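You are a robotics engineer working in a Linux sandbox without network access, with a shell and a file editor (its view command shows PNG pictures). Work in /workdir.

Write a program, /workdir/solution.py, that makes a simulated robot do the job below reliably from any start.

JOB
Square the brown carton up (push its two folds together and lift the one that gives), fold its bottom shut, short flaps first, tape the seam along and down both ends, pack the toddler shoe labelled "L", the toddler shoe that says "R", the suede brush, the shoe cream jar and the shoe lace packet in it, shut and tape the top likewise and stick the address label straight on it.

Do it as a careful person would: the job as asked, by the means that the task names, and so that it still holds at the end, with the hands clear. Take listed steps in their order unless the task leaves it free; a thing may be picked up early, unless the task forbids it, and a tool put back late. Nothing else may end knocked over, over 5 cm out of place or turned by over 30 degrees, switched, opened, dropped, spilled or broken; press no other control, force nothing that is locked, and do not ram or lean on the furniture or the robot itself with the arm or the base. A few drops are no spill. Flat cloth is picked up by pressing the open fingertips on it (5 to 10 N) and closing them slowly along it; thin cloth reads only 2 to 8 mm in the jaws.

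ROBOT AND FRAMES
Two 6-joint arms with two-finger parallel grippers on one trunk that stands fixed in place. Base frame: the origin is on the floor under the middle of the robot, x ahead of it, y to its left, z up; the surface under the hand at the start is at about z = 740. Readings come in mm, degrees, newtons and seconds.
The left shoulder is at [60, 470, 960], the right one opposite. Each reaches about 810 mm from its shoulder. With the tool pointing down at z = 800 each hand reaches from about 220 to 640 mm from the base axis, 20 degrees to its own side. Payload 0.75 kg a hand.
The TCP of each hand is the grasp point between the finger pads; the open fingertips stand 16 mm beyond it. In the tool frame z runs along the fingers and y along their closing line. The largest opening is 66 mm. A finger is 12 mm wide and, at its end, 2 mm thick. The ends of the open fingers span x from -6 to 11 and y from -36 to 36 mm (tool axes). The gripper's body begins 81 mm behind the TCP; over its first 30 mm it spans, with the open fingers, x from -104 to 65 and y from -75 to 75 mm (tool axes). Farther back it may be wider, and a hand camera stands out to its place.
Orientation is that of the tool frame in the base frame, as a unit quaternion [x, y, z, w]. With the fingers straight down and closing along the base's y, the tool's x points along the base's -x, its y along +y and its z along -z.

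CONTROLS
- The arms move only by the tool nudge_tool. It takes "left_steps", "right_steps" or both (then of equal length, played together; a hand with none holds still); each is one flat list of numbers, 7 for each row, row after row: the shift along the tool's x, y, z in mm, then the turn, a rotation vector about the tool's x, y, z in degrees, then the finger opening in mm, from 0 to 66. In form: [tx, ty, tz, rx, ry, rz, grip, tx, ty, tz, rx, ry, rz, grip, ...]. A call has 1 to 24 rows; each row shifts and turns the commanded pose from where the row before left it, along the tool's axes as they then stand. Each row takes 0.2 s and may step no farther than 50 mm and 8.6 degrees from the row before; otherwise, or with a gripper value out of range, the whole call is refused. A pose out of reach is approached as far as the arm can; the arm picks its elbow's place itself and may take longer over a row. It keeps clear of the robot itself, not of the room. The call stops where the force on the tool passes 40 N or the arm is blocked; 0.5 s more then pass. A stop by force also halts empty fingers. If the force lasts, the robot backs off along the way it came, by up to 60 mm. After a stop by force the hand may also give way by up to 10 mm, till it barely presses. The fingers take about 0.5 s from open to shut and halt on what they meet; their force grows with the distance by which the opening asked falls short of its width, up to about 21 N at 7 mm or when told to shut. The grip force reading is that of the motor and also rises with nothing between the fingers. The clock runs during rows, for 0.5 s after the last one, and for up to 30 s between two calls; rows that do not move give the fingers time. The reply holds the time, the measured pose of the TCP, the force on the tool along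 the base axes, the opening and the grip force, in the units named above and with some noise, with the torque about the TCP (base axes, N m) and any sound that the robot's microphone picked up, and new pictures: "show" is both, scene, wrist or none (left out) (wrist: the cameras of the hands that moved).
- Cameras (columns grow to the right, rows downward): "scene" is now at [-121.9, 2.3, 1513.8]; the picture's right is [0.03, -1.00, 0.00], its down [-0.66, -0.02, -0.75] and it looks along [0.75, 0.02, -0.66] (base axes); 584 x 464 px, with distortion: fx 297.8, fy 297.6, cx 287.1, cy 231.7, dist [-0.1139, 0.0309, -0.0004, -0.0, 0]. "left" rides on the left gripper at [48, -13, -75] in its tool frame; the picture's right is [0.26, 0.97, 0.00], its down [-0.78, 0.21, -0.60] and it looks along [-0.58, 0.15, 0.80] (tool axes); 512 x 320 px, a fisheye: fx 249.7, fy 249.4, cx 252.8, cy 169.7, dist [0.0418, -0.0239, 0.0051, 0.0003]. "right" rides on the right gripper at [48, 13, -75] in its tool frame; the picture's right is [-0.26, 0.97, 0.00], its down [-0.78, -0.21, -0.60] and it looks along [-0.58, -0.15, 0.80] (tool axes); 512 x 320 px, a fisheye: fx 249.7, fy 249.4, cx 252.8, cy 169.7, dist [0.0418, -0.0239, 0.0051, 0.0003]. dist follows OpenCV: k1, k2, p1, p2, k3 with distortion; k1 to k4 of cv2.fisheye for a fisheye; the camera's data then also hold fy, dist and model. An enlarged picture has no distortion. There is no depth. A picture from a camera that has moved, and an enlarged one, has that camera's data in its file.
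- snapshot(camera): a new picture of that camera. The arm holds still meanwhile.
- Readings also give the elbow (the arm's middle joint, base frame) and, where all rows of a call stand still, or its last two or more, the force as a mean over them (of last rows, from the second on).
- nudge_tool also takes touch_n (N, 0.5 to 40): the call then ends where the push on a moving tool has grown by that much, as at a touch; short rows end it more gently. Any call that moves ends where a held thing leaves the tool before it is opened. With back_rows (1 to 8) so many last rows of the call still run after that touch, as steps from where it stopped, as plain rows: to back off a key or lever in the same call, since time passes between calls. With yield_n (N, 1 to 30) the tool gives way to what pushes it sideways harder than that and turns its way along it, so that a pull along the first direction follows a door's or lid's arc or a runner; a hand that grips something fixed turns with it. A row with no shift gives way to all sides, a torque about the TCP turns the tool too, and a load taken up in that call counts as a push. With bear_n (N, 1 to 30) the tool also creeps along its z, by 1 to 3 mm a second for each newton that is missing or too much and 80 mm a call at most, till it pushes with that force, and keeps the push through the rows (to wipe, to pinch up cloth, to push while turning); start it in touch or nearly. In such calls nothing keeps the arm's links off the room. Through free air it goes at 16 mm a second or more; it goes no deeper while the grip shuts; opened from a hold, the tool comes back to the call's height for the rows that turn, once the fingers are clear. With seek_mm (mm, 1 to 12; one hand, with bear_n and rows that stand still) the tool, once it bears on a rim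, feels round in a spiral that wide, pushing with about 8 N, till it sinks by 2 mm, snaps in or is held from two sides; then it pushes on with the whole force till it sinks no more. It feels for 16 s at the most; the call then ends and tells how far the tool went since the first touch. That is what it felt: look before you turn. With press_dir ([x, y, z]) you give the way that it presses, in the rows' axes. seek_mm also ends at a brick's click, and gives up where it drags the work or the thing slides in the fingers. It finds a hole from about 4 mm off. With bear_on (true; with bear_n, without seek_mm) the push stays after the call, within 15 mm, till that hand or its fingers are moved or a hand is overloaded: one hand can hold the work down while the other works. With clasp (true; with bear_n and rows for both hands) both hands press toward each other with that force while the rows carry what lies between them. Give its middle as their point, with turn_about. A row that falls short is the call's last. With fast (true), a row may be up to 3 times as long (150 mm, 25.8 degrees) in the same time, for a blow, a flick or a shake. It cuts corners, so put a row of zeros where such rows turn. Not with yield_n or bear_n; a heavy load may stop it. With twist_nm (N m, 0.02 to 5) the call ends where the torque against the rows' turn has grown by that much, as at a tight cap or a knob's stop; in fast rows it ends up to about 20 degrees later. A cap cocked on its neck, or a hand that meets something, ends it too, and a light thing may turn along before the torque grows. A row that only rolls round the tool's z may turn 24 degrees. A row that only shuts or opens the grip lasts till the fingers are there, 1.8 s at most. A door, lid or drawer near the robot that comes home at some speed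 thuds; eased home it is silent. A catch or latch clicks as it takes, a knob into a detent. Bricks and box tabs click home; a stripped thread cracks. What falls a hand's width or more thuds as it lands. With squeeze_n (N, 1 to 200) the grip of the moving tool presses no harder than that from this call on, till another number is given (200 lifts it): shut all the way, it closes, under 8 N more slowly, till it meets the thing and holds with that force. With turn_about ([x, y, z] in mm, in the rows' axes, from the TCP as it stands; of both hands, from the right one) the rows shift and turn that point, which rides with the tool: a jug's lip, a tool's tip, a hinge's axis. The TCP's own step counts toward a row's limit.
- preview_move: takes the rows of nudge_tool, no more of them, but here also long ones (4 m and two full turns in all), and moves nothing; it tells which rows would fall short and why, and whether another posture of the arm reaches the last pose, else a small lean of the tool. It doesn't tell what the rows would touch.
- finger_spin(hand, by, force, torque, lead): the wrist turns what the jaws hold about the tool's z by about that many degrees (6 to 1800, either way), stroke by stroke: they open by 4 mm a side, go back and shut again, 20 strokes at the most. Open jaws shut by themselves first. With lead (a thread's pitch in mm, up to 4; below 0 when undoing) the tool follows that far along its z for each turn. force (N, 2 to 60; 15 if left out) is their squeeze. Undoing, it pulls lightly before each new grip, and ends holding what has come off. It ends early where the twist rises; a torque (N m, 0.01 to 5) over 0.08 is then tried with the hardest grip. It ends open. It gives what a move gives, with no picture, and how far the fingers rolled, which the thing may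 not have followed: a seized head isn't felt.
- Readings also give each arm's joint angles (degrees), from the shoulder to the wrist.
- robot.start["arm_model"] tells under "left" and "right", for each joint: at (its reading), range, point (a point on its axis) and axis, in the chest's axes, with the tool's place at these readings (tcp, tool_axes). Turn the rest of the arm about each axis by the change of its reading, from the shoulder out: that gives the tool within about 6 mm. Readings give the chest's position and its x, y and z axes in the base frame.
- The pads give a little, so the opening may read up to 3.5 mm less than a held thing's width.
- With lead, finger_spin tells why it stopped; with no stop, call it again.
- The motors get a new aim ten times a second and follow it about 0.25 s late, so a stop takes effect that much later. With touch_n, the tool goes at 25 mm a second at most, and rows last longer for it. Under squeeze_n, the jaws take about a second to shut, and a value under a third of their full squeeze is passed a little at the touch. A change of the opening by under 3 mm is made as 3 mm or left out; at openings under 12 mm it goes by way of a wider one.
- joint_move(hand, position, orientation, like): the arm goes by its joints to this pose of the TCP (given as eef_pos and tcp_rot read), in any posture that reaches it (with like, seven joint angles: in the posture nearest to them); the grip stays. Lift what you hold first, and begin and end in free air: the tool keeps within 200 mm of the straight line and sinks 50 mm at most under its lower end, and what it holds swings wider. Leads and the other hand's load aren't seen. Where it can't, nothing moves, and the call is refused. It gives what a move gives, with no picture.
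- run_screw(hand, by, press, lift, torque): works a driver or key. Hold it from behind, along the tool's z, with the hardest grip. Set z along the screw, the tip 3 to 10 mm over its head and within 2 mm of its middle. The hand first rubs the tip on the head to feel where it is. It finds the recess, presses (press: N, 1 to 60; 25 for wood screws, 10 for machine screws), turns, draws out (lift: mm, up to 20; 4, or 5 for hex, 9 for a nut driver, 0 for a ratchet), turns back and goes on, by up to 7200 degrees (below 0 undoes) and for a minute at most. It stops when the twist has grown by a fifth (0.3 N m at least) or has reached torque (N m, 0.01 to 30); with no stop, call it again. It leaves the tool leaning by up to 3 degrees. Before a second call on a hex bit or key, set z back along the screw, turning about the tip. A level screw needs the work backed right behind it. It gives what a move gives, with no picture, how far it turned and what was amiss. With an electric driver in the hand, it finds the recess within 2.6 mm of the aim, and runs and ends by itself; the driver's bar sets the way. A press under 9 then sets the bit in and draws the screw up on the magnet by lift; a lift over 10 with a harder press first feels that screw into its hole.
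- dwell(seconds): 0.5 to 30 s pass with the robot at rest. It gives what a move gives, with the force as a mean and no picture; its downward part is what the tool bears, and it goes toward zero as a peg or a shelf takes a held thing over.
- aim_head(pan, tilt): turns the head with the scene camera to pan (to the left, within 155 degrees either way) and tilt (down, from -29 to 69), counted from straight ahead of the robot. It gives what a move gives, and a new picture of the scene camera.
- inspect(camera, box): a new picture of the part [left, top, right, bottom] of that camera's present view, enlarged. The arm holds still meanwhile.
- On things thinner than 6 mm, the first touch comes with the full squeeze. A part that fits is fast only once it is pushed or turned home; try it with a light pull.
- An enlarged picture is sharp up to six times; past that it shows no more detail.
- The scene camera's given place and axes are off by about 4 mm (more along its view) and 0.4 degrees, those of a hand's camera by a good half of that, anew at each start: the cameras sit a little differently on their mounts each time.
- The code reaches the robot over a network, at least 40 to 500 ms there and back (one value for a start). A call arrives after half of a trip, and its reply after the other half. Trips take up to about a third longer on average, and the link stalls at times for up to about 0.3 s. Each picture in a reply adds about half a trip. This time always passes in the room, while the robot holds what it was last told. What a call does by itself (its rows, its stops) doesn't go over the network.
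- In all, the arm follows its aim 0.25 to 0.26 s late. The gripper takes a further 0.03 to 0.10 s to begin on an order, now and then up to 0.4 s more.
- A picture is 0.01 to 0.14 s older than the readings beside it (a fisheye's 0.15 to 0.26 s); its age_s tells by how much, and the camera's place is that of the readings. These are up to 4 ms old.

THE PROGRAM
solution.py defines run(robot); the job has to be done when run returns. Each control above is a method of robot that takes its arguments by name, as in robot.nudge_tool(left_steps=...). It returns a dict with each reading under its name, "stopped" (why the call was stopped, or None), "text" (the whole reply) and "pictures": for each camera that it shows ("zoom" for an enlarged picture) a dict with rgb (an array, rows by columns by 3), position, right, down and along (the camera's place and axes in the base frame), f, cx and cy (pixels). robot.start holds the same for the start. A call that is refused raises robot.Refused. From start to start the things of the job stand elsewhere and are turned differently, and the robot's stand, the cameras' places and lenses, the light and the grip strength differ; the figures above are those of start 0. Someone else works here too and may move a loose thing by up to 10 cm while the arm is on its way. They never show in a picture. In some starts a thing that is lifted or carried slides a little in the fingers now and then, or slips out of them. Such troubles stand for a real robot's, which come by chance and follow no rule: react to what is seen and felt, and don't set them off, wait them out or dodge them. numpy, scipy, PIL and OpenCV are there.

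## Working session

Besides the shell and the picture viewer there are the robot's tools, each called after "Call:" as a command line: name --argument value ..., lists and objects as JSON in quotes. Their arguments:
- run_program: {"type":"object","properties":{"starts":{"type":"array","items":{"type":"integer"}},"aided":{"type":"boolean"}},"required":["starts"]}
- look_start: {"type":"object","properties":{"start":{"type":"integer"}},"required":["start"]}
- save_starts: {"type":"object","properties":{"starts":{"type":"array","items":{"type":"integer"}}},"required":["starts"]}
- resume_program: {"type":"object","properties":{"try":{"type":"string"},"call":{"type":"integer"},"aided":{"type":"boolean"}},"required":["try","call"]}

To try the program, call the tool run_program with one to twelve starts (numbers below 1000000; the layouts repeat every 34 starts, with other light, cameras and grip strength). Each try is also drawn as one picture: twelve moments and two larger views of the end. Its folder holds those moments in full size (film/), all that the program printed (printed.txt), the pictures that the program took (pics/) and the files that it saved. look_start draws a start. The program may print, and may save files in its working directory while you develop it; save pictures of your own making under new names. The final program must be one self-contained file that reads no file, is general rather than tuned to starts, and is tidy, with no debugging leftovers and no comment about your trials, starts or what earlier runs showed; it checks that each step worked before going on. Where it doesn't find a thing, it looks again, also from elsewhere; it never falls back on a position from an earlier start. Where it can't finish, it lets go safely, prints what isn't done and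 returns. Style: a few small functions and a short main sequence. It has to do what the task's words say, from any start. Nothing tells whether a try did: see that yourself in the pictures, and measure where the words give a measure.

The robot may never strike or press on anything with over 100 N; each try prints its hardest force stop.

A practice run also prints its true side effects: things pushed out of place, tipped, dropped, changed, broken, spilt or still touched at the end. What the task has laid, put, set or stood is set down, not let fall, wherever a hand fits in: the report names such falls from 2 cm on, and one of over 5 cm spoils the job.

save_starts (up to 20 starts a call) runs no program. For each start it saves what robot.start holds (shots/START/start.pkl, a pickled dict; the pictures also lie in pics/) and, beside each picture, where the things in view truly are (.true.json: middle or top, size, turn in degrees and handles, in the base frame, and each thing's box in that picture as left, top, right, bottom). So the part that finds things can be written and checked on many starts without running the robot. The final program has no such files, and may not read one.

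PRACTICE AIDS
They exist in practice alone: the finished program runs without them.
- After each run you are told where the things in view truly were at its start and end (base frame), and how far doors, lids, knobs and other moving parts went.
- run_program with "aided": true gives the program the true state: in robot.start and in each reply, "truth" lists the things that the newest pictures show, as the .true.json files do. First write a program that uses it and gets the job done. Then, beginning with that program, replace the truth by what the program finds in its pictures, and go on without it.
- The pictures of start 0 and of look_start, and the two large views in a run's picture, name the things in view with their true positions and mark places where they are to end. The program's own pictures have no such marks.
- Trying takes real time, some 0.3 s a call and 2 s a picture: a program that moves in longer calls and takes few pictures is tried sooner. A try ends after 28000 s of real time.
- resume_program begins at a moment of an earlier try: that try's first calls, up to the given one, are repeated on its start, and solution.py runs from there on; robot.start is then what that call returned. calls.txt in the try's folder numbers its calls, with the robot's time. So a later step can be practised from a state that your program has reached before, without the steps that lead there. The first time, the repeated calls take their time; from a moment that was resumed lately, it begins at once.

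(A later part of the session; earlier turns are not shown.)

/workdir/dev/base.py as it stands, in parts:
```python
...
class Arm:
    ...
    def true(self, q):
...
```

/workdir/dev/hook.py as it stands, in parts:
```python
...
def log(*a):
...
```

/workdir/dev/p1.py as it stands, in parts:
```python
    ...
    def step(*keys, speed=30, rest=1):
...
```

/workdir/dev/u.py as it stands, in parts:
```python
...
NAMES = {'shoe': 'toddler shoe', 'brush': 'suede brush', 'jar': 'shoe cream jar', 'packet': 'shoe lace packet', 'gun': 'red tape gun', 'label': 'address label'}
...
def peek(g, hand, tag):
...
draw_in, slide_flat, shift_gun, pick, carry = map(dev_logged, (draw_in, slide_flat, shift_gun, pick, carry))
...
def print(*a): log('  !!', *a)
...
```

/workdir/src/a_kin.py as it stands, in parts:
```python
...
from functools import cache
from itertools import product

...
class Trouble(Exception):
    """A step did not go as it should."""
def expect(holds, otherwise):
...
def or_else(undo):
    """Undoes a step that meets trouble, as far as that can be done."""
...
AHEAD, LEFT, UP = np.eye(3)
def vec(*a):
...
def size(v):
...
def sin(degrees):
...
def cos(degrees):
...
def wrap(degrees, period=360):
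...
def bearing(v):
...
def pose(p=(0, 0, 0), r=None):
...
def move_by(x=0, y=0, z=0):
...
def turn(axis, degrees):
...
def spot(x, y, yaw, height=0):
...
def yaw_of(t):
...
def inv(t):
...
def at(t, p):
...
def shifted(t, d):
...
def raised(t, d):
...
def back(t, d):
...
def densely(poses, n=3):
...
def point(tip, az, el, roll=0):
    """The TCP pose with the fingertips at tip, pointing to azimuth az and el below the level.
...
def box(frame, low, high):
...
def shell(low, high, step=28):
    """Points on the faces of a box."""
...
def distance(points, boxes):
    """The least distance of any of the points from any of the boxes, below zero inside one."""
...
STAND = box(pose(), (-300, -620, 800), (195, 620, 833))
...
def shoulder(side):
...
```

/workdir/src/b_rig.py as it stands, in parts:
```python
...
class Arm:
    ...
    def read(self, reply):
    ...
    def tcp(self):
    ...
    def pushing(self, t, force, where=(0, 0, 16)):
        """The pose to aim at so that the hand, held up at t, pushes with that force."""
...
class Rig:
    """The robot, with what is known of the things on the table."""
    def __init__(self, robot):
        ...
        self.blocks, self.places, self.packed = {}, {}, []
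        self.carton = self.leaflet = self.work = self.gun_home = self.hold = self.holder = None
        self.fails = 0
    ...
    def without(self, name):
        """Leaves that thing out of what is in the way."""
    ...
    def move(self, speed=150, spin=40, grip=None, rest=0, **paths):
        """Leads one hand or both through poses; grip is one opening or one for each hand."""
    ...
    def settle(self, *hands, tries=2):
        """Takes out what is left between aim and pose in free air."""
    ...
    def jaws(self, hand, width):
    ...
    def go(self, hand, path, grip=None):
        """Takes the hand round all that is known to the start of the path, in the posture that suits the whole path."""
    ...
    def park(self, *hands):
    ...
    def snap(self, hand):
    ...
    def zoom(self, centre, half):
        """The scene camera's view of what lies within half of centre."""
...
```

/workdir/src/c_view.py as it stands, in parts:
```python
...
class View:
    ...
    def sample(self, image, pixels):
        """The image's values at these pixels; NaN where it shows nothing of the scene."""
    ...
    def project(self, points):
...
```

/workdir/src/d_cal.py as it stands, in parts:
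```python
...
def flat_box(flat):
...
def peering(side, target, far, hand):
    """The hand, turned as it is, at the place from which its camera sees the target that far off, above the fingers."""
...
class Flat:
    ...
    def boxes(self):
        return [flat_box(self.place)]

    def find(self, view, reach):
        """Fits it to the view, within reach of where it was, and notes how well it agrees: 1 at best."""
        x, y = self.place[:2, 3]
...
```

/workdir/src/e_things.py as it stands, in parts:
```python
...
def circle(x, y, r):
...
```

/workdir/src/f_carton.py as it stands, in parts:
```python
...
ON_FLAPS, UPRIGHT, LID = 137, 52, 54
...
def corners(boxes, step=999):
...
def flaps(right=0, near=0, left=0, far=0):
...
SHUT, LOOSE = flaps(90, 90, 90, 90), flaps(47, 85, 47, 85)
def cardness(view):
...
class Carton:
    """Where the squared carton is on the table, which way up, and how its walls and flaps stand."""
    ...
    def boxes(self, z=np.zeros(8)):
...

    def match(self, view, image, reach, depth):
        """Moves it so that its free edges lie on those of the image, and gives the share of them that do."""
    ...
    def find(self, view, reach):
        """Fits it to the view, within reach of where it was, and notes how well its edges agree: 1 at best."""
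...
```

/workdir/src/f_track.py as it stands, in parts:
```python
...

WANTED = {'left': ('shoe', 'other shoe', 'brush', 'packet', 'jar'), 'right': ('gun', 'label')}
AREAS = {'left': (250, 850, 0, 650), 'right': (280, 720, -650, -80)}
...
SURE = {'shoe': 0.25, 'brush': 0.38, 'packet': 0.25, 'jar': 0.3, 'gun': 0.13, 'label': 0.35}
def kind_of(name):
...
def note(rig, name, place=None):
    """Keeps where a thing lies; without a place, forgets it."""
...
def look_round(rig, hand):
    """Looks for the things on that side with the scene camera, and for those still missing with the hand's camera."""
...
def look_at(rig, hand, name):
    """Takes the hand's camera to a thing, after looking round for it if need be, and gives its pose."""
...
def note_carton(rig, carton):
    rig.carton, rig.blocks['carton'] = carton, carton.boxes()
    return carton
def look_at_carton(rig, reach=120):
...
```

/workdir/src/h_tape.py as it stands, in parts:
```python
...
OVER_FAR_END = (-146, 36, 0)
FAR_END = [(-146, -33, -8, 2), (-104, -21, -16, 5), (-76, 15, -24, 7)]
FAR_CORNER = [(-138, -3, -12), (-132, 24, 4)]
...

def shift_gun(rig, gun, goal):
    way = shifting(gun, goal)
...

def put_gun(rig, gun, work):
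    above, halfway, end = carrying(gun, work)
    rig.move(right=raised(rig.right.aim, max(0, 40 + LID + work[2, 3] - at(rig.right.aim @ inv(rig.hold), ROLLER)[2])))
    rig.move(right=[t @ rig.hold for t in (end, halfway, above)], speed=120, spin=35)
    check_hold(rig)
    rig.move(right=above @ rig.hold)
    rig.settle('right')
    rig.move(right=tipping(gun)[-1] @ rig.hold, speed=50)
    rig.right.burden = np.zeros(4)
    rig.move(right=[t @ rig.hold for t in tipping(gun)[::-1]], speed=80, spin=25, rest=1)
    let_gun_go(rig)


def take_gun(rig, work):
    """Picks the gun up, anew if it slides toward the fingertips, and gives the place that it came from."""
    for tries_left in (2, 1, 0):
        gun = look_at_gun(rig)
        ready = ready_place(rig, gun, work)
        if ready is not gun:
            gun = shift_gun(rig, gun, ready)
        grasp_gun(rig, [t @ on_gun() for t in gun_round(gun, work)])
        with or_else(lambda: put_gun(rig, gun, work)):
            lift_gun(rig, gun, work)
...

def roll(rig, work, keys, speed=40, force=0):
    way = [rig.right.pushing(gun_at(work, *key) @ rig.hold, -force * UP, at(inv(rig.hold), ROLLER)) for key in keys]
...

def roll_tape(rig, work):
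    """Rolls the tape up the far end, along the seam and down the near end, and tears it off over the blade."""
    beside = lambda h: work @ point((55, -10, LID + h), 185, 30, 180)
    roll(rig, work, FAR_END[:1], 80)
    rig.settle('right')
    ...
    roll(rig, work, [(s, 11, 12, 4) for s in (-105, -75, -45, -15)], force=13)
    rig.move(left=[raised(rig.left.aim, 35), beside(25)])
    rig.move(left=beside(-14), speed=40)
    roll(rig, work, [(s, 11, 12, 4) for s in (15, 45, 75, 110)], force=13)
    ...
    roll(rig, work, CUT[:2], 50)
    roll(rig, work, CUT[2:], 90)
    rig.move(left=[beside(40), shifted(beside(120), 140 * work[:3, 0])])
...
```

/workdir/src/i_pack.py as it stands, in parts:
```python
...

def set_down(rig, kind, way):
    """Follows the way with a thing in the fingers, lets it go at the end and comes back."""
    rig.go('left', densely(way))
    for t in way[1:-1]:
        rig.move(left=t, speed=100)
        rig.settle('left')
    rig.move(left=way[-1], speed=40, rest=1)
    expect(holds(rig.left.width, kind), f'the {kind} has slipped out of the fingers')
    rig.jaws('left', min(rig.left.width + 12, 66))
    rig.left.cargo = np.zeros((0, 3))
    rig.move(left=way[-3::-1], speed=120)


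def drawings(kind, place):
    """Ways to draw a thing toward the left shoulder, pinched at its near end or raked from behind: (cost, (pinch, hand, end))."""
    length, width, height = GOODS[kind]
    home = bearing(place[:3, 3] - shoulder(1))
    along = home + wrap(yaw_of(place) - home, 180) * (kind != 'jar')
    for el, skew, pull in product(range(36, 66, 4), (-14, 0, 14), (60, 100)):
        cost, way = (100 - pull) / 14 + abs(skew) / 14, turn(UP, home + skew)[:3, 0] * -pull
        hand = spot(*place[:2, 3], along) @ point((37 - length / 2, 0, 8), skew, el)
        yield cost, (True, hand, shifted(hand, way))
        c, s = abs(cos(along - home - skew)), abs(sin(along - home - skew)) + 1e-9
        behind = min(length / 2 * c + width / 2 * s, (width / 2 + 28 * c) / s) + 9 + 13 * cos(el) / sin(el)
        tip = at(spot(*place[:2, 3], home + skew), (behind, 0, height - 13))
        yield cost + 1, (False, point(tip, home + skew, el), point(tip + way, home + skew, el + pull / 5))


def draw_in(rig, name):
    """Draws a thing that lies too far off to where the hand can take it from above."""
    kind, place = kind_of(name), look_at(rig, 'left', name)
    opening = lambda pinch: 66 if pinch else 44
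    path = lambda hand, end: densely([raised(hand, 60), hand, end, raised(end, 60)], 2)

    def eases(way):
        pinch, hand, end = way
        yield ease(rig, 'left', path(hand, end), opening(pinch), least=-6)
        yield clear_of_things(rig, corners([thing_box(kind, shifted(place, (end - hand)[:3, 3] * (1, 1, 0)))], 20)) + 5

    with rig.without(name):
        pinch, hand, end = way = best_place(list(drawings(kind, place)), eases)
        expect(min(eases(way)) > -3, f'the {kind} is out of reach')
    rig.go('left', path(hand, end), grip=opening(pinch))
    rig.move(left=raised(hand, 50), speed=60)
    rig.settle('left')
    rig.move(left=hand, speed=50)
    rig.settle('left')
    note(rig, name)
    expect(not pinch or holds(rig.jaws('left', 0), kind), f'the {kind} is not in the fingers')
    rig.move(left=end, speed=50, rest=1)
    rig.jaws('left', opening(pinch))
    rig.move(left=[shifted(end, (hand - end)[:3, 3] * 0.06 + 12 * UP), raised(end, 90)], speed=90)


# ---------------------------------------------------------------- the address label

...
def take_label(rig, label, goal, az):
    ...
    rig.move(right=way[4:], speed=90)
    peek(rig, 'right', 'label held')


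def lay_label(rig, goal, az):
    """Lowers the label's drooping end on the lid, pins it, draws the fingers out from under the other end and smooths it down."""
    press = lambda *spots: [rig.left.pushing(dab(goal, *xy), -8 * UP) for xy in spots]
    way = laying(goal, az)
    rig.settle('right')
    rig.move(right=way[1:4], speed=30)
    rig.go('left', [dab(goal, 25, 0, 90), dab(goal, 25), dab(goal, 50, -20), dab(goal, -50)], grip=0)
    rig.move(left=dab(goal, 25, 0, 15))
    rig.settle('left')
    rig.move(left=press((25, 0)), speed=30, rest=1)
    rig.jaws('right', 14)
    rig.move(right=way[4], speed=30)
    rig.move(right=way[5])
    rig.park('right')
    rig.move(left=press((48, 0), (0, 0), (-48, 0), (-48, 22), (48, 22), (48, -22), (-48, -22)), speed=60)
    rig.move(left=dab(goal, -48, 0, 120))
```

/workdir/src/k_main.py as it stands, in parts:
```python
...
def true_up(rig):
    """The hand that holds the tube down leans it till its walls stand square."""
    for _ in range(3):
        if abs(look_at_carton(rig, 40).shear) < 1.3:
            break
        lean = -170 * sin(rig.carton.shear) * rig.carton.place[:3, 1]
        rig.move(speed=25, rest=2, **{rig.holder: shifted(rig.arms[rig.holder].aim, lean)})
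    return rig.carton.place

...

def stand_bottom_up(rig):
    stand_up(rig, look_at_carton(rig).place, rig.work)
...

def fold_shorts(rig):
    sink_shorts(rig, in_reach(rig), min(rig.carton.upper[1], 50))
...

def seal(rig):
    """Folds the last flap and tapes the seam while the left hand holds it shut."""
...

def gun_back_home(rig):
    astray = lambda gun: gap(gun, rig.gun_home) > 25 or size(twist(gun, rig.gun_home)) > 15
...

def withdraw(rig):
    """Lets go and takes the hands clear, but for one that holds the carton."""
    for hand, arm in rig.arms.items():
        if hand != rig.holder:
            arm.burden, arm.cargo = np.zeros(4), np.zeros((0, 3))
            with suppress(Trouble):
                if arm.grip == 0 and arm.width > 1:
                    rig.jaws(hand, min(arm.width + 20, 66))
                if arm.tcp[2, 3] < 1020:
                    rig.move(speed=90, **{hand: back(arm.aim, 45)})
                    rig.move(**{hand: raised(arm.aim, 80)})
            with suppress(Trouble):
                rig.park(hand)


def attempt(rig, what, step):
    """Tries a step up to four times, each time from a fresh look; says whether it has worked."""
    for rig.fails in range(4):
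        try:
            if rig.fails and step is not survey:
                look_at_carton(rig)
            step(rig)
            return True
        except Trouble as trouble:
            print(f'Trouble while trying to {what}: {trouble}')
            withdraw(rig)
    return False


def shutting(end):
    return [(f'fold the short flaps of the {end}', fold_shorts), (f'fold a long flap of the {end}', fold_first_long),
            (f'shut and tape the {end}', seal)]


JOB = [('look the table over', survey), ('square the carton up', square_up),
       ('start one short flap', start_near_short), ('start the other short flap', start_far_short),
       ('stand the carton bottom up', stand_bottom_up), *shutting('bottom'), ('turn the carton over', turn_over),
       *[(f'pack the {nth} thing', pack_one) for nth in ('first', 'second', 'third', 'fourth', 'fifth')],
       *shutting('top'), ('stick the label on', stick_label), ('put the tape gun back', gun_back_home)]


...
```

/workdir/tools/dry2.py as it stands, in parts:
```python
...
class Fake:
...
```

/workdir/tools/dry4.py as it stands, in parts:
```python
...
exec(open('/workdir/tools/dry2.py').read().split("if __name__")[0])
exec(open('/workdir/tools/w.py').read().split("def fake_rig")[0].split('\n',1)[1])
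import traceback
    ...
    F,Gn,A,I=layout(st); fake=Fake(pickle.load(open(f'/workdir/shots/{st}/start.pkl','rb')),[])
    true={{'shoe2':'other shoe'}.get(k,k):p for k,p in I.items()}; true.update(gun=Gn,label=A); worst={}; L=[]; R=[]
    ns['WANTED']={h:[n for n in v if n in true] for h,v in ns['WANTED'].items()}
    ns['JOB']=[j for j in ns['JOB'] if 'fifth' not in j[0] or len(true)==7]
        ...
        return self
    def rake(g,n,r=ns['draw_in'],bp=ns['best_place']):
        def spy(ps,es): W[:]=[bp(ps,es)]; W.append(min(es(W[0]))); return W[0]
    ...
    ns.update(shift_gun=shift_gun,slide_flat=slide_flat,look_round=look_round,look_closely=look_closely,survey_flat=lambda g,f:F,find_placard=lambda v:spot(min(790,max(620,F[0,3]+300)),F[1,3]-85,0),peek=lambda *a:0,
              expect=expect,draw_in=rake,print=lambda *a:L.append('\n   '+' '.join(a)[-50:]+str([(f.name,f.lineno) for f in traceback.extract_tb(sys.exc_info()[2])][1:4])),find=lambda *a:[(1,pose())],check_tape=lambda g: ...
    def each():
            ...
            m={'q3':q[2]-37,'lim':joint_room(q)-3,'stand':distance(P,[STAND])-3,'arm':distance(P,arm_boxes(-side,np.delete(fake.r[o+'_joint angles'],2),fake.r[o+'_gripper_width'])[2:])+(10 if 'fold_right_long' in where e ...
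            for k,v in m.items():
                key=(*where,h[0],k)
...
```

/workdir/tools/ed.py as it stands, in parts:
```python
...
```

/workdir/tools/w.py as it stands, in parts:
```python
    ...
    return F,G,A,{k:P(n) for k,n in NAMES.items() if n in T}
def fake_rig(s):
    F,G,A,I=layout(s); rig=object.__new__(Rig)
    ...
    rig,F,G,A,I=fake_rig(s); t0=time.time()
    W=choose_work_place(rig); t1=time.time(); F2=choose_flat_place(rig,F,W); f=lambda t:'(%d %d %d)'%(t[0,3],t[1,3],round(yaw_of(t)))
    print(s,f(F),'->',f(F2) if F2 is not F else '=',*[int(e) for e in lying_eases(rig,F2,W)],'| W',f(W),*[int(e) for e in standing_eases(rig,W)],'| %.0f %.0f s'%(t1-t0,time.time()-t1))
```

```bash
cd /workdir; cp -r src /tmp/src_082; cat > /tmp/p.py <<'E'
exec(open('/workdir/tools/ed.py').read())
# --- general
sub('src/a_kin.py','''        with suppress(Trouble):
            undo()
        raise
''','''        for _ in range(3):
            with suppress(Trouble):
                undo()
                break
        raise
''')
sub('src/b_rig.py',"self.carton = self.leaflet = self.work = self.gun_home = self.hold = self.holder = None","self.carton = self.leaflet = self.work = self.gun_home = self.hold = self.holder = self.labelling = None")
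# --- solid carton
sub('src/d_cal.py','''        return [flat_box(self.place)]
''','''        return [flat_box(self.place)]

    solid = boxes
''')
sub('src/f_carton.py','''    def match(self, view, image, reach, depth):''','''    def solid(self):
        """Its panels and the room between them, with a margin."""
        return self.boxes() + [box(self.frame, (-94, -129, -54 - 86 * cos(max(self.lower))), (94, 129, 54 + 86 * cos(max(self.upper))))]

    def match(self, view, image, reach, depth):''')
sub('src/f_track.py',"carton, carton.boxes()","carton, carton.solid()")
sub('src/f_track.py',"'brush', 'packet', 'jar'), 'right'","'brush', 'jar', 'packet'), 'right'")
# --- tape
sub('src/h_tape.py',"FAR_END = [(-146, -33, -8, 2), (-104, -21, -16, 5), (-76, 15, -24, 7)]","FAR_END = [(-146, -38, -8, 2), (-104, -25, -16, 5), (-76, 14, -24, 7)]")
between('src/h_tape.py','def put_gun','def roll(','''def put_gun(rig, gun):
    """Sets the gun down where it came from, nose first, unless it has slipped out."""
    if rig.right.grip == 0 and rig.right.width > 15:
        above = raised(tipping(gun)[-1], 25)
        rig.move(right=above @ rig.hold, speed=120, spin=35)
        with suppress(Trouble):
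            check_hold(rig)
        rig.move(right=above @ rig.hold)
        rig.settle('right')
        rig.move(right=tipping(gun)[-1] @ rig.hold, speed=50)
        rig.right.burden = np.zeros(4)
        rig.move(right=[t @ rig.hold for t in tipping(gun)[::-1]], speed=80, spin=25, rest=1)
    rig.right.burden = np.zeros(4)
    let_gun_go(rig)


def take_gun(rig, work):
    """Picks the gun up and gives the place that it came from."""
    gun = look_at_gun(rig)
    ready = ready_place(rig, gun, work)
    if ready is not gun:
        gun = shift_gun(rig, gun, ready)
    grasp_gun(rig, [t @ on_gun() for t in gun_round(gun, work)])
    with or_else(lambda: put_gun(rig, gun)):
        lift_gun(rig, gun, work)
        expect(at(rig.hold, (0, 0, 16))[2] < -7 + 2 * rig.fails, 'the tape gun has slid toward the fingertips')
    return gun


''')
between('src/h_tape.py','''    roll(rig, work, CUT[2:], 90)''',None,'''

def leave_seam(rig, gun, work):
    """Lifts the roller off the carton, wherever it is, and takes the gun back toward its place."""
    s = at(inv(work) @ rig.right.tcp @ inv(rig.hold), ROLLER)[1]
    roll(rig, work, CUT[2:] if s > 110 else [(min(s, -146) if s < -110 else s, 70, 10)], 90)
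    rig.move(right=[t @ rig.hold for t in carrying(gun, work)[:0:-1]], speed=120, spin=35)


def tape_contrasts(view, face, stations):
    """How much the middle of a face differs in colour from its sides, at these stations along it."""
    channels = cv2.split(np.log(cv2.GaussianBlur(view.rgb, (0, 0), 0.8) + np.float32(10)))
    patch = lambda s, t: np.median([view.sample(c, view.project(at(face, shell((t - 6, s - 3, 0), (t + 6, s + 3, 0), 3)))) for c in channels], axis=1)
    return vec(*(np.fmin(*(size(patch(s, 11 * side) - patch(s, 40 * side)) for side in (1, -1))) for s in stations))


def tape_on(rig):
    """Whether tape shows down both ends and along the seam; there, glare may hide a short stretch."""
    lid = rig.carton.frame @ move_by(z=LID)
    near, far = (lid @ turn(UP, a) @ move_by(y=123.5) @ turn(AHEAD, -90) for a in (0, 180))
    view = rig.zoom(lid[:3, 3], 170)
    rig.go('right', [peering(-1, at(far, (0, 20, 0)), 160, lid @ point((0, 0, 0), 25, 50, -90))], grip=66)
    ends = np.r_[tape_contrasts(view, near, (12, 30)), tape_contrasts(rig.snap('right'), far, (12, 30))]
    return not (ends < 0.16).any() and (tape_contrasts(view, lid, range(108, -109, -18)) < 0.12).sum() < 4
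''')
sub('src/h_tape.py','''    beside = lambda h: work @ point((55, -10, LID + h), 185, 30, 180)
''','')
sub('src/h_tape.py','beside(25)]','beside_seam(work, 25)]')
sub('src/h_tape.py','beside(-14)','beside_seam(work, -14)')
sub('src/h_tape.py','def roll_tape','''def beside_seam(work, h):
    return work @ point((55, -10, LID + h), 185, 30, 180)


def roll_tape''')
# --- packing
between('src/i_pack.py','def set_down','def drawings','''def set_down(rig, kind, way):
    """Follows the way with a thing in the fingers, lets it go at the end and comes back."""
    for t in way[1:-1]:
        rig.move(left=t, speed=100)
        rig.settle('left')
    rig.move(left=way[-1], speed=40, rest=1)
    expect(holds(rig.left.width, kind), f'the {kind} has slipped out of the fingers')
    rig.jaws('left', min(rig.left.width + 12, 66))
    rig.left.cargo = np.zeros((0, 3))
    rig.move(left=way[-3::-1], speed=120)


def carrying_one(rig, kind):
    return rig.left.grip == 0 and holds(rig.left.width, kind)


def put_back(rig, kind, hand):
    if carrying_one(rig, kind):
        rig.move(left=raised(rig.left.tcp, max(0, 990 - rig.left.tcp[2, 3])), speed=90)
        rig.go('left', [raised(hand, 90), hand])
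        set_down(rig, kind, [raised(hand, h) for h in (90, 25, 0)])


''')
between('src/i_pack.py','def drawings','# ---------------------------------------------------------------- the address','''def drawings(kind, place):
    """Ways to draw a thing toward the left shoulder, pinched at its near end or raked from behind: (cost, (opening, hand, end))."""
    length, width, height = GOODS[kind]
    home = bearing(place[:3, 3] - shoulder(1))
    along = home + wrap(yaw_of(place) - home, 180) * (kind != 'jar')
    for el, skew, pull in product(range(30, 66, 5), range(-42, 29, 14), (60, 100)):
        cost, way = (100 - pull) / 14 + abs(skew) / 14, turn(UP, home + skew)[:3, 0] * -pull
        hand = spot(*place[:2, 3], along) @ point((37 - length / 2, 0, 8), np.clip(skew, -14, 14), el)
        yield cost, (66, hand, shifted(hand, way))
        c, s = abs(cos(along - home - skew)), abs(sin(along - home - skew)) + 1e-9
        behind = min(length / 2 * c + width / 2 * s, (width / 2 + 28 * c) / s) + 9 + 13 * cos(el) / sin(el)
        tip = at(spot(*place[:2, 3], home + skew), (behind, 0, height - 13))
        yield cost + 1, (44, point(tip, home + skew, el), point(tip + way, home + skew, el + pull / 5))


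def drawing_path(hand, end):
    return densely([raised(hand, 60), hand, end, raised(end, 60)], 2)


def plan_drawing(rig, name):
    """The best way to draw the thing to where the hand can take it from above: (merit, opening, hand, end)."""
    kind, place = kind_of(name), rig.places[name]

    def eases(way):
        opening, hand, end = way
        there = shifted(place, (end - hand)[:3, 3] * (1, 1, 0))
        yield ease(rig, 'left', drawing_path(hand, end), opening, least=-6)
        yield clear_of_things(rig, corners([thing_box(kind, there)], 20)) + 5
        yield max(0, distance(there[None, :3, 3], rig.blocks['carton']) - 30) / 4

    with rig.without(name):
        way = best_place(list(drawings(kind, place)), eases)
        return min(eases(way)), *way


def draw_in(rig, name):
    kind, _ = kind_of(name), look_at(rig, 'left', name)
    merit, opening, hand, end = plan_drawing(rig, name)
    expect(merit > -3, f'the {kind} is out of reach')
    rig.go('left', drawing_path(hand, end), grip=opening)
    rig.move(left=raised(hand, 50), speed=60)
    rig.settle('left')
    rig.move(left=hand, speed=50)
    rig.settle('left')
    note(rig, name)
    expect(opening < 66 or holds(rig.jaws('left', 0), kind), f'the {kind} is not in the fingers')
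    rig.move(left=end, speed=50, rest=1)
    rig.jaws('left', opening)
    rig.move(left=[shifted(end, (hand - end)[:3, 3] * 0.06 + 12 * UP), raised(end, 90)], speed=90)


''')
sub('src/i_pack.py',"    peek(rig, 'right', 'label held')\n","""

def label_over(rig, goal):
    \"\"\"Whether something white hangs over that place on the lid.\"\"\"
    view = rig.zoom(goal[:3, 3], 150)
    brown = view.sample(cardness(view), view.project(at(goal, shell((-10, -5, 50), (20, 25, 50), 4))))
    return np.mean(brown > 0.5) < 0.5
""")
between('src/i_pack.py','def lay_label',None,'''def lay_label(rig, goal, az):
    """Lowers the label's drooping end on the lid, pins it and draws the fingers out from under the other end."""
    way = laying(goal, az)
    rig.go('left', [dab(goal, 25, 0, 150), dab(goal, 25), dab(goal, 50), dab(goal, -50)], grip=0)
    rig.move(right=way[0])
    rig.settle('right')
    rig.move(right=way[1:4], speed=30)
    rig.move(left=dab(goal, 25, 0, 15))
    rig.settle('left')
    rig.move(left=rig.left.pushing(dab(goal, 25), -8 * UP), speed=30, rest=1)
    rig.jaws('right', 14)
    rig.move(right=way[4], speed=30)
    rig.move(right=way[5])
    rig.move(left=dab(goal, 25, 0, 40), speed=60)


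def press_label(rig, goal):
    """Dabs the label down from end to end; stroking it would drag the carton along."""
    rig.go('left', [dab(goal, 25, 0, 40), dab(goal, 50), dab(goal, -50)], grip=0)
    for x in (48, 3, -22, -46):
        pressed = rig.left.pushing(dab(goal, x), -6 * UP)
        rig.move(left=[dab(goal, x, 0, 20), pressed, pressed, dab(goal, x, 0, 20)], speed=60)
    rig.move(left=dab(goal, -46, 0, 120))


def label_straight(rig, goal):
    view, (x, y) = rig.zoom(goal[:3, 3], 150), goal[:2, 3]
    view.pose = spot(x, y, 0, LABEL_HIGH) @ inv(goal) @ view.pose
    sure, label = find(view, 'label', (x - 60, x + 60, y - 60, y + 60))[0]
    return sure > SURE['label'] and abs(yaw_of(label)) < 8
''')
# --- steps
between('src/k_main.py','def stand_bottom_up','def fold_shorts','''def upend(rig, move, expected, otherwise):
    """Lets the picture tell whether a move has worked: the carton may stand as it should though it has slipped."""
    try:
        move()
    except Trouble as trouble:
        otherwise = str(trouble)
        withdraw(rig)
    confirm(rig, expected, otherwise)


def stand_bottom_up(rig):
    flat = look_at_carton(rig).place
    standing = Carton(raised(rig.work, -ON_FLAPS), move_by(z=ON_FLAPS), rig.carton.upper, flaps())
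    upend(rig, lambda: stand_up(rig, flat, rig.work), standing, 'the carton does not stand')


def in_reach(rig):
    """The carton's frame; if it has strayed too far from the work place, it is first carried back."""
    with rig.without('carton'):
        here, there = (min(shutting_eases(rig, frame)) for frame in (rig.carton.frame, rig.work))
    if here < min(there - 7, 0):
        carry(rig, moving(rig.carton.frame, rig.work))
        rig.carton.place = rig.work @ inv(rig.carton.attitude)
        look_at_carton(rig)
    return rig.carton.frame


''')
between('src/k_main.py','def seal','def gun_back_home','''def fold_last_long(rig):
    fold_left_long(rig, in_reach(rig))
    confirm_flaps(rig, SHUT, 'the long flaps are not down')
    rig.holder = 'left'


def tape_seam(rig):
    """Tapes the seam while the left hand holds it shut, and once more if the tape has gaps."""
    if not rig.holder:
        fold_last_long(rig)
    work = rig.carton.frame
    gun = take_gun(rig, work)
    rig.holder = None
    try:
        with or_else(lambda: leave_seam(rig, gun, work)):
            roll_tape(rig, work)
            leave_seam(rig, gun, work)
    finally:
        with or_else(lambda: put_gun(rig, gun)):
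            put_gun(rig, gun)
        rig.carton.upper = LOOSE
    rig.move(left=[beside_seam(work, 40), shifted(beside_seam(work, 120), 140 * work[:3, 0])])
    rig.park('right')
    confirm_flaps(rig, SHUT, 'the tape does not hold the flaps')
    expect(tape_on(rig) or rig.fails > 1, 'a part of the seam is without tape')


def turn_over(rig):
    high = rig.carton.frame
    low = choose_work_place(rig, UPRIGHT, high[:2, 3], lambda work: turning_eases(rig, high, work))
    upright = Carton(raised(low, -UPRIGHT), move_by(z=UPRIGHT), flaps(), SHUT)
    upend(rig, lambda: carry(rig, turning(high, low)), upright, 'the carton has not turned over')
    rig.work = low
    rig.park('right')


def choose_thing(rig):
    """The next thing to pack and how to take it; one that lies too far off is drawn in first."""
    for _ in range(6):
        rig.park('left')
        look_round(rig, 'left')
        plans = {name: plan_grasp(rig, name) for name in WANTED['left'] if name not in rig.packed}
        name = max(plans, key=lambda name: min(plans[name][0], 4))
        if plans[name][0] >= 0:
            return name, *plans[name][1:]
        draw_in(rig, max(plans, key=lambda name: plan_drawing(rig, name)[0]))
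    raise Trouble('none of the things can be taken')


def pack_one(rig):
    """Packs a thing; one that slips out of the fingers over the open carton is in it, too."""
    if len(rig.packed) == len(WANTED['left']):
        return
    look_at_carton(rig)
    work = in_reach(rig)
    name, place, lean = choose_thing(rig)
    kind = kind_of(name)
    way = lowering(work, kind, *slot(kind, list(map(kind_of, rig.packed))), lean)
    hand = pick(rig, name, place, lean)
    with or_else(lambda: put_back(rig, kind, hand)):
        try:
            rig.move(left=raised(hand, 70))
            rig.go('left', densely(way))
            unmoved(rig)
            set_down(rig, kind, way)
        finally:
            if not carrying_one(rig, kind) and (abs(at(inv(work), rig.left.tcp[:3, 3])[:2]) < (75, 110)).all():
                rig.packed.append(name)


def fetch_label(rig):
    rig.park('left')
    look_at_carton(rig)
    work = in_reach(rig)
    label = raised(look_at(rig, 'right', 'label'), LABEL_HIGH)
    goal, az = plan_label(rig, label, work)
    take_label(rig, label, goal, az)
    expect(label_over(rig, goal), 'the label is not in the fingers')
    rig.holder, rig.labelling = 'right', (inv(work) @ goal, az)


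def stick_label(rig):
    goal, az = rig.labelling
    with suppress(Trouble):
        unmoved(rig)
    lay_label(rig, rig.carton.frame @ goal, az)
    rig.holder = None
    rig.park('right')


def smooth_label(rig):
    goal, _ = rig.labelling
    press_label(rig, rig.carton.frame @ goal)
    rig.park('left')
    expect(label_straight(rig, look_at_carton(rig).frame @ goal), 'the label is not straight on the lid')


''')
between('src/k_main.py','def withdraw',None,'''def withdraw(rig):
    """Lets go and takes the hands clear, but for one that holds the carton or the label."""
    for hand, arm in rig.arms.items():
        if hand != rig.holder:
            arm.burden, arm.cargo, arm.aim = np.zeros(4), np.zeros((0, 3)), arm.tcp
            with suppress(Trouble):
                if arm.grip == 0 and arm.width > 1:
                    rig.jaws(hand, min(arm.width + 20, 66))
                if arm.tcp[2, 3] < 1020:
                    rig.move(speed=90, **{hand: raised(back(arm.aim, 45), 30)})
                    rig.move(**{hand: raised(arm.aim, 50)})
            with suppress(Trouble):
                rig.park(hand)


def attempt(rig, what, step):
    """Tries a step up to five times, each time from a fresh look; says whether it has worked."""
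    for rig.fails in range(5):
        try:
            if rig.fails and step is not survey:
                look_at_carton(rig)
            step(rig)
            return True
        except Trouble as trouble:
            print(f'Trouble while trying to {what}: {trouble}')
            withdraw(rig)
    return False


def shutting(end):
    return [(f'fold the short flaps of the {end}', fold_shorts), (f'fold a long flap of the {end}', fold_first_long),
            (f'fold the last flap of the {end}', fold_last_long), (f'tape the {end}', tape_seam)]


JOB = [('look the table over', survey), ('square the carton up', square_up),
       ('start one short flap', start_near_short), ('start the other short flap', start_far_short),
       ('stand the carton bottom up', stand_bottom_up), *shutting('bottom'), ('turn the carton over', turn_over),
       *[(f'pack the {nth} thing', pack_one) for nth in ('first', 'second', 'third', 'fourth', 'fifth')], *shutting('top'),
       ('fetch the label', fetch_label), ('stick the label on', stick_label), ('press the label down', smooth_label)]


def run(robot):
    rig = Rig(robot)
    undone = [what for what, _ in dropwhile(lambda step: attempt(rig, *step), JOB)]
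    rig.holder = None
    withdraw(rig)
    if rig.gun_home is not None and not attempt(rig, 'put the tape gun back', gun_back_home):
        undone.append('put the tape gun back')
    withdraw(rig)
    print('Not done: ' + '; '.join(undone) if undone else 'All done.')
''')
sub('src/a_kin.py','from itertools import product','from itertools import dropwhile, product')
E
python3 /tmp/p.py; sed -n 1,39p tools/dry2.py
```

```text
"""dry2.py start: run solution.py on a purely kinematic robot"""
import sys,os,runpy,tempfile
from copy import deepcopy
exec(open('/workdir/tools/u.py').read())
class Fake:
    class Refused(Exception): pass
    def __init__(s,start,truth):
        s.start=start; s.r=deepcopy({k:v for k,v in start.items() if k!='pictures'}); s.pics=start['pictures']; s.r['truth']=truth; s.start['truth']=truth
        s.T={h:pose(start[h+'_eef_pos'],Rotation.from_quat(start[h+'_tcp_rot']).as_matrix()) for h in SIDE}
    def set(s,h,T,near=None):
        near=np.delete(s.r[h+'_joint angles'] if near is None else near,2)
        qs=postures(SIDE[h],T); s.T[h]=T
        if not qs: print('UNREACHABLE',h,T[:3,3]); return
        q=nearest(qs,near)
        if np.abs(q-near).max()>25: print('JUMP',h,near,q)
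        s.r[h+'_joint angles']=list(np.insert(q,2,0)); s.r[h+'_eef_pos']=list(T[:3,3]); s.r[h+'_tcp_rot']=list(Rotation.from_matrix(T[:3,:3]).as_quat())
    def out(s,**k):
        s.r['stopped']=None; s.r['text']=''
        return dict(s.r,pictures=dict(s.pics,zoom=s.pics['scene']))
    def nudge_tool(s,**k):
        R={h:np.reshape(k.get(h+'_steps',[]),(-1,7)) for h in SIDE}
        for i in range(max(map(len,R.values()))):
            for h in SIDE:
                if len(R[h]):
                    r=R[h][i]; assert size(r[:3])<=50 and size(r[3:6])<=8.6,('ROW',h,r)
                    s.set(h,s.T[h]@pose(r[:3],from_rotvec(r[3:6]))); s.r[h+'_gripper_width']=r[6]
            s.r['time_s']+=.2; s.each()
        s.r['time_s']+=.5
        return s.out()
    def each(s): pass
    def joint_move(s,hand,position,orientation,like):
        s.set(hand,pose(position,Rotation.from_quat(orientation).as_matrix()),like); s.r['time_s']+=3; return s.out()
    def __getattr__(s,n): return lambda **k: s.out()
if __name__=='__main__':
  for st in sys.argv[1:]:
    ns=runpy.run_path('/workdir/solution.py')
    os.chdir(tempfile.mkdtemp())
    ns['run'](Fake(pickle.load(open(f'/workdir/shots/{st}/start.pkl','rb')),list(things(st).values())))
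    print(open('log.txt').read())
```

```bash
cd /workdir; cat > /tmp/p.py <<'E'
exec(open('/workdir/tools/ed.py').read())
between('src/h_tape.py','def put_gun','def take_gun','''def put_gun(rig, gun, work):
    """Takes the gun off the carton, wherever it is, and sets it down nose first where it came from."""
    if rig.right.grip == 0 and rig.right.width > 15:
        above, *way = carrying(gun, work)
        t, s, h = at(inv(work) @ rig.right.aim @ inv(rig.hold), ROLLER)
        if abs(t) < 40 and h < LID + 30:
            roll(rig, work, CUT[2:] if s > 110 else [(s if s > -110 else -146, 70, 10)], 90)
        rig.move(right=[t @ rig.hold for t in way[::-1] * int(abs(t) < 40) + [above]], speed=120, spin=35)
        with suppress(Trouble):
            check_hold(rig)
        rig.move(right=above @ rig.hold)
        rig.settle('right')
        rig.move(right=tipping(gun)[-1] @ rig.hold, speed=50)
        rig.right.burden = np.zeros(4)
        rig.move(right=[t @ rig.hold for t in tipping(gun)[::-1]], speed=80, spin=25, rest=1)
    rig.right.burden = np.zeros(4)
    let_gun_go(rig)


''')
sub('src/h_tape.py','put_gun(rig, gun)):','put_gun(rig, gun, work)):')
between('src/h_tape.py','\n\ndef leave_seam','def tape_contrasts','''    roll(rig, work, CUT[2:], 90)
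    rig.move(left=[beside(40), shifted(beside(120), 140 * work[:3, 0])])


''')
between('src/h_tape.py','def beside_seam','def roll_tape','')
sub('src/h_tape.py','beside_seam(work, ','beside(',0)
sub('src/h_tape.py','''over the blade."""
''','''over the blade."""
    beside = lambda h: work @ point((55, -10, LID + h), 185, 30, 180)
''')
between('src/k_main.py','''    rig.holder = None
    try:
        with or_else(lambda: leave_seam''','''    rig.park('right')
    confirm_flaps(rig, SHUT, 'the tape''','''    rig.holder, rig.carton.upper = None, LOOSE
    with or_else(lambda: put_gun(rig, gun, work)):
        roll_tape(rig, work)
        put_gun(rig, gun, work)
''')
sub('src/k_main.py','''        rig.park('left')
        look_round(rig, 'left')
''','''        look_round(rig, 'left')
''')
sub('src/k_main.py','''plan_drawing(rig, name)[0]))
''','''plan_drawing(rig, name)[0]))
        rig.park('left')
''')
sub('src/k_main.py','''        return
    look_at_carton(rig)
''','''        return
    rig.park('left')
    look_at_carton(rig)
''')
sub('src/i_pack.py','shell((-10, -5, 50), (20, 25, 50), 4)','shell((-26, 5, 58), (0, 28, 59), 4)')
s=open('tools/dry4.py').read()
a=s.index('    def rake('); b=s.index('    def shift_gun')
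s=s[:a]+'''    def rake(g,n,r=ns['draw_in']):
        m,o,h,e=ns['plan_drawing'](g,n); L.append('%s(%d %d) %s:%d'%(n,*true[n][:2,3],'pinch' if o>60 else 'rake',m))
        r(g,n)
        true[n]=shifted(true[n],(e-h)[:3,3]*(1,1,0)*(1 if o>60 else .8))
'''+s[b:]
s=s.replace("check_tape=lambda g:0,check_label=lambda *a:0,gun_hold=lambda *a:ns['on_gun']()","tape_on=lambda g:1,check_hold=lambda g:0,label_over=lambda *a:1,label_straight=lambda *a:1,holds=lambda *a:1")
s=s.replace("print=lambda *a:L.append(","print=lambda *a:'All' in a[0] or L.append(")
s=s.replace("worst={};","worst={}; rng=np.random.default_rng(int(os.environ.get('J',0))*100+st)\n    for k in list(true)[:5]*('J' in os.environ):\n        for _ in range(30):\n            p=shifted(true[k],np.r_[rng.uniform(-70,70,2),0])@turn(UP,rng.uniform(-20,20))\n            if distance(corners([thing_box(k.split()[-1],p)],15),[thing_box(j.split()[-1],true[j]) for j in list(true)[:-2] if j!=k]+[box(F,(-150,-300,0),(150,130,50)),box(pose(),(0,-900,0),(250,900,900)),box(spot(min(790,max(620,F[0,3]+300)),F[1,3]-85,0),(-10,-230,0),(140,230,300))])>10 and k in NAMES or k=='other shoe' and 0: true[k]=p; break\n    ")
s=s.replace("\n     L=[]; R=[]","\n    L=[]; R=[]")
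s=s.replace("            for k,v in m.items():","            if h=='left' and where[0] in('draw_in','pick'): m['carton']=distance(P,R[0].blocks['carton'])\n            for k,v in m.items():")
open('tools/dry4.py','w').write(s)
E
python3 /tmp/p.py; (python3 tools/dry4.py $(seq 0 16) > /tmp/d1 2>&1 & python3 tools/dry4.py $(seq 17 33) > /tmp/d2 2>&1; wait); cat /tmp/d1 /tmp/d2 | sed -e 's/label \[[^]]*\] az[0-9]* //' | cut -c1-260
```

```text
0 t724 cpu12 jar(760 372) pinch:5 [10, 19, 16, 22]
1 t773 cpu16 slide shift jar(688 317) pinch:14 [12, 10, 11, 18]
2 fold_lying/l/stand:-8 t754 cpu11 slide shift [14, 30, 30, 27]
3 t749 cpu13 jar(646 190) pinch:14 packet(730 298) pinch:7 [10, 19, 29, 26]
4 fold_lying/l/stand:-1 fold_lying/r/stand:-2 t770 cpu12 slide shift packet(672 327) pinch:16 [24, 30, 29, 26]
5 t691 cpu13 [12, 22, 27, 26]
6 fold_lying/l/stand:-2 fold_lying/r/stand:-2 draw_in/l/carton:-1 t786 cpu20 slide shift packet(690 264) pinch:13 brush(564 72) rake:6 [10, 19, 16, 21]
7 t688 cpu14 [12, 22, 27, 26]
8 t738 cpu13 slide jar(709 463) pinch:14 [10, 19, 21, 22]
9 t724 cpu11 slide [10, 19, 21, 22]
10 t793 cpu18 shift jar(675 202) pinch:11 brush(623 100) rake:6 brush(559 141) rake:18 [24, 28, 28, 25]
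11 t744 cpu11 brush(641 346) rake:19 jar(717 429) pinch:13 [10, 19, 21, 22]
12 t724 cpu11 slide [10, 19, 17, 24]
13 t700 cpu12 [10, 19, 23, 25]
14 t716 cpu12 slide [10, 19, 17, 24]
15 fold_lying/l/stand:-4 t732 cpu11 packet(612 243) rake:17 [10, 19, 10, 19]
16 fold_lying/r/stand:-3 t735 cpu11 shift [10, 12, 28, 26]
17 draw_in/l/lim:0 t808 cpu17 shift other shoe(789 499) pinch:8 brush(712 225) rake:2 brush(640 252) rake:16 [10, 19, 15, 20]
18 set_down/l/q3:-9 t611 cpu13 shift 
   rth thing: a place is out of reach of the left arm[('pack_one', 1943), ('go', 438)] 
   he label; stick the label on; press the label down[]
19 set_down/l/q3:-5 t766 cpu12 shift brush(627 211) pinch:15 [13, 28, 25, 23]
20 t742 cpu11 slide packet(706 307) pinch:13 [10, 19, 11, 27]
21 t749 cpu13 slide shift [10, 12, 17, 8]
22 t710 cpu10 [51, 30, 17, 14]
23 t733 cpu13 slide brush(659 282) rake:15 [10, 19, 17, 24]
24 t740 cpu14 slide brush(624 122) rake:8 [24, 30, 18, 15]
25 t755 cpu12 shift jar(713 240) pinch:8 [10, 19, 13, 26]
26 t741 cpu14 slide shift [12, 22, 12, 19]
27 slide_flat/l/stand:0 fold_lying/l/stand:-2 fold_lying/r/stand:-1 t703 cpu11 slide [12, 18, 10, 18]
28 t717 cpu14 slide shift [12, 22, 17, 14]
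29 t727 cpu18 slide shift [5, 26, 21, 2]
30 t740 cpu12 packet(679 367) pinch:16 [10, 19, 17, 24]
31 t534 cpu24 slide brush(695 306) pinch:-28 
   to pack the fifth thing: the brush is out of reach[('pack_one', 1936), ('choose_thing', 1924), ('rake', 28)] 
   he label; stick the label on; press the label down[]
32 t734 cpu12 slide [10, 19, 10, 23]
33 t739 cpu12 jar(624 152) pinch:14 [10, 19, 17, 24]
```

```bash
cd /workdir; cat > tools/e2.py <<'E'
exec(open('/workdir/tools/w.py').read().split("def fake_rig")[0])
fp=lambda t:'(%d %d %d)'%(t[0,3],t[1,3],round(yaw_of(t)))
I=[]
for st in map(int,sys.argv[1:]):
    F,G,A,T=layout(st); rig=object.__new__(Rig); rig.blocks={}; rig.places={}
    for k,p in T.items(): note(rig,k.replace('shoe2','other shoe'),p)
    note(rig,'gun',G); note(rig,'label',A); rig.leaflet=spot(min(790,max(620,F[0,3]+300)),F[1,3]-85,0)
    rig.blocks['leaflet'] = [box(rig.leaflet @ turn(LEFT, 26), (0, -225, -60), (150, 225, 320))]
    W=choose_work_place(rig,ON_FLAPS,(375,-10),lambda w:shutting_eases(rig,w)); low=choose_work_place(rig,UPRIGHT,W[:2,3],lambda w:turning_eases(rig,W,w))
    print(st,fp(F),{k:fp(p) for k,p in rig.places.items()},'W',fp(W),[int(e) for e in shutting_eases(rig,W)],'low',fp(low),[int(e) for e in turning_eases(rig,W,low)])
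    im=np.full((650,450,3),255,np.uint8); P=lambda p:np.c_[450-(p[:,1]+250)/2,650-(p[:,0]-100)/1.2/1.66].astype(np.int32)
    im=np.full((420,520,3),255,np.uint8); P=lambda p:np.c_[(650-p[:,1])/2.5,(1000-p[:,0])/2.5].astype(np.int32)
    for b in sum(rig.blocks.values(),[STAND,flat_box(F),box(low,(-88,-123,0),(88,123,1))]): cv2.polylines(im,[cv2.convexHull(P(corners([b])))],True,(0,0,0))
    cv2.circle(im,tuple(P(shoulder(1)[None])[0].tolist()),int(590/2.5),(255,0,0)); I.append(text(im,st))
save(tile(I,min(3,len(I))))
E
python3 tools/e2.py 18 19 31 29 2 17
```

```text
18 (450 6 0) {'shoe': '(316 316 21)', 'other shoe': '(344 214 -2)', 'brush': '(655 150 149)', 'jar': '(483 209 -144)', 'packet': '(584 358 87)', 'gun': '(464 -392 5)', 'label': '(444 -560 -8)'} W (375 -10 62) [17, 24, 23, 31, 39, 28, 38, 14] low (375 -40 62) [3, 17, 18, 18, 13, 9, 29, 25, 28, 32, 8]
19 (430 -10 -10) {'shoe': '(366 306 -3)', 'other shoe': '(350 192 -10)', 'brush': '(627 211 -73)', 'jar': '(625 339 15)', 'packet': '(547 274 -93)', 'gun': '(431 -382 12)', 'label': '(414 -578 -9)'} W (375 -10 62) [17, 24, 23, 31, 39, 28, 38, 14] low (375 -25 62) [10, 17, 21, 18, 13, 9, 29, 11, 27, 31, 15]
31 (349 162 15) {'shoe': '(356 356 7)', 'other shoe': '(528 272 4)', 'brush': '(695 306 32)', 'jar': '(345 466 -153)', 'packet': '(527 447 57)', 'gun': '(427 -278 6)', 'label': '(613 -485 33)'} W (375 -10 62) [17, 24, 23, 31, 39, 28, 38, 14] low (375 -10 62) [5, 16, 23, 18, 13, 10, 29, 27, 25, 30, 19]
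29 (425 200 5) {'shoe': '(348 482 -11)', 'other shoe': '(586 264 94)', 'brush': '(485 428 140)', 'jar': '(406 583 140)', 'packet': '(600 451 154)', 'gun': '(456 -154 -1)', 'label': '(394 -378 -26)'} W (365 35 62) [1, 5, 16, 32, 44, 14, 35, 33] low (375 50 66) [7, 13, 32, 10, 9, 14, 26, 33, 9, 22, 29]
2 (345 90 14) {'shoe': '(372 405 -15)', 'other shoe': '(340 291 -21)', 'brush': '(561 193 132)', 'jar': '(507 426 123)', 'packet': '(598 303 82)', 'gun': '(359 -308 5)', 'label': '(431 -477 13)'} W (375 -10 62) [17, 24, 23, 31, 39, 28, 38, 14] low (375 -10 62) [9, 16, 23, 18, 13, 10, 29, 27, 25, 30, 19]
17 (487 167 7) {'shoe': '(471 487 -13)', 'other shoe': '(789 499 -165)', 'brush': '(712 225 -114)', 'jar': '(647 489 27)', 'packet': '(510 348 -4)', 'gun': '(587 -212 -2)', 'label': '(565 -377 8)'} W (375 -10 62) [17, 24, 23, 31, 39, 28, 38, 14] low (375 -10 62) [9, 16, 23, 18, 13, 10, 29, 27, 25, 30, 19]
```

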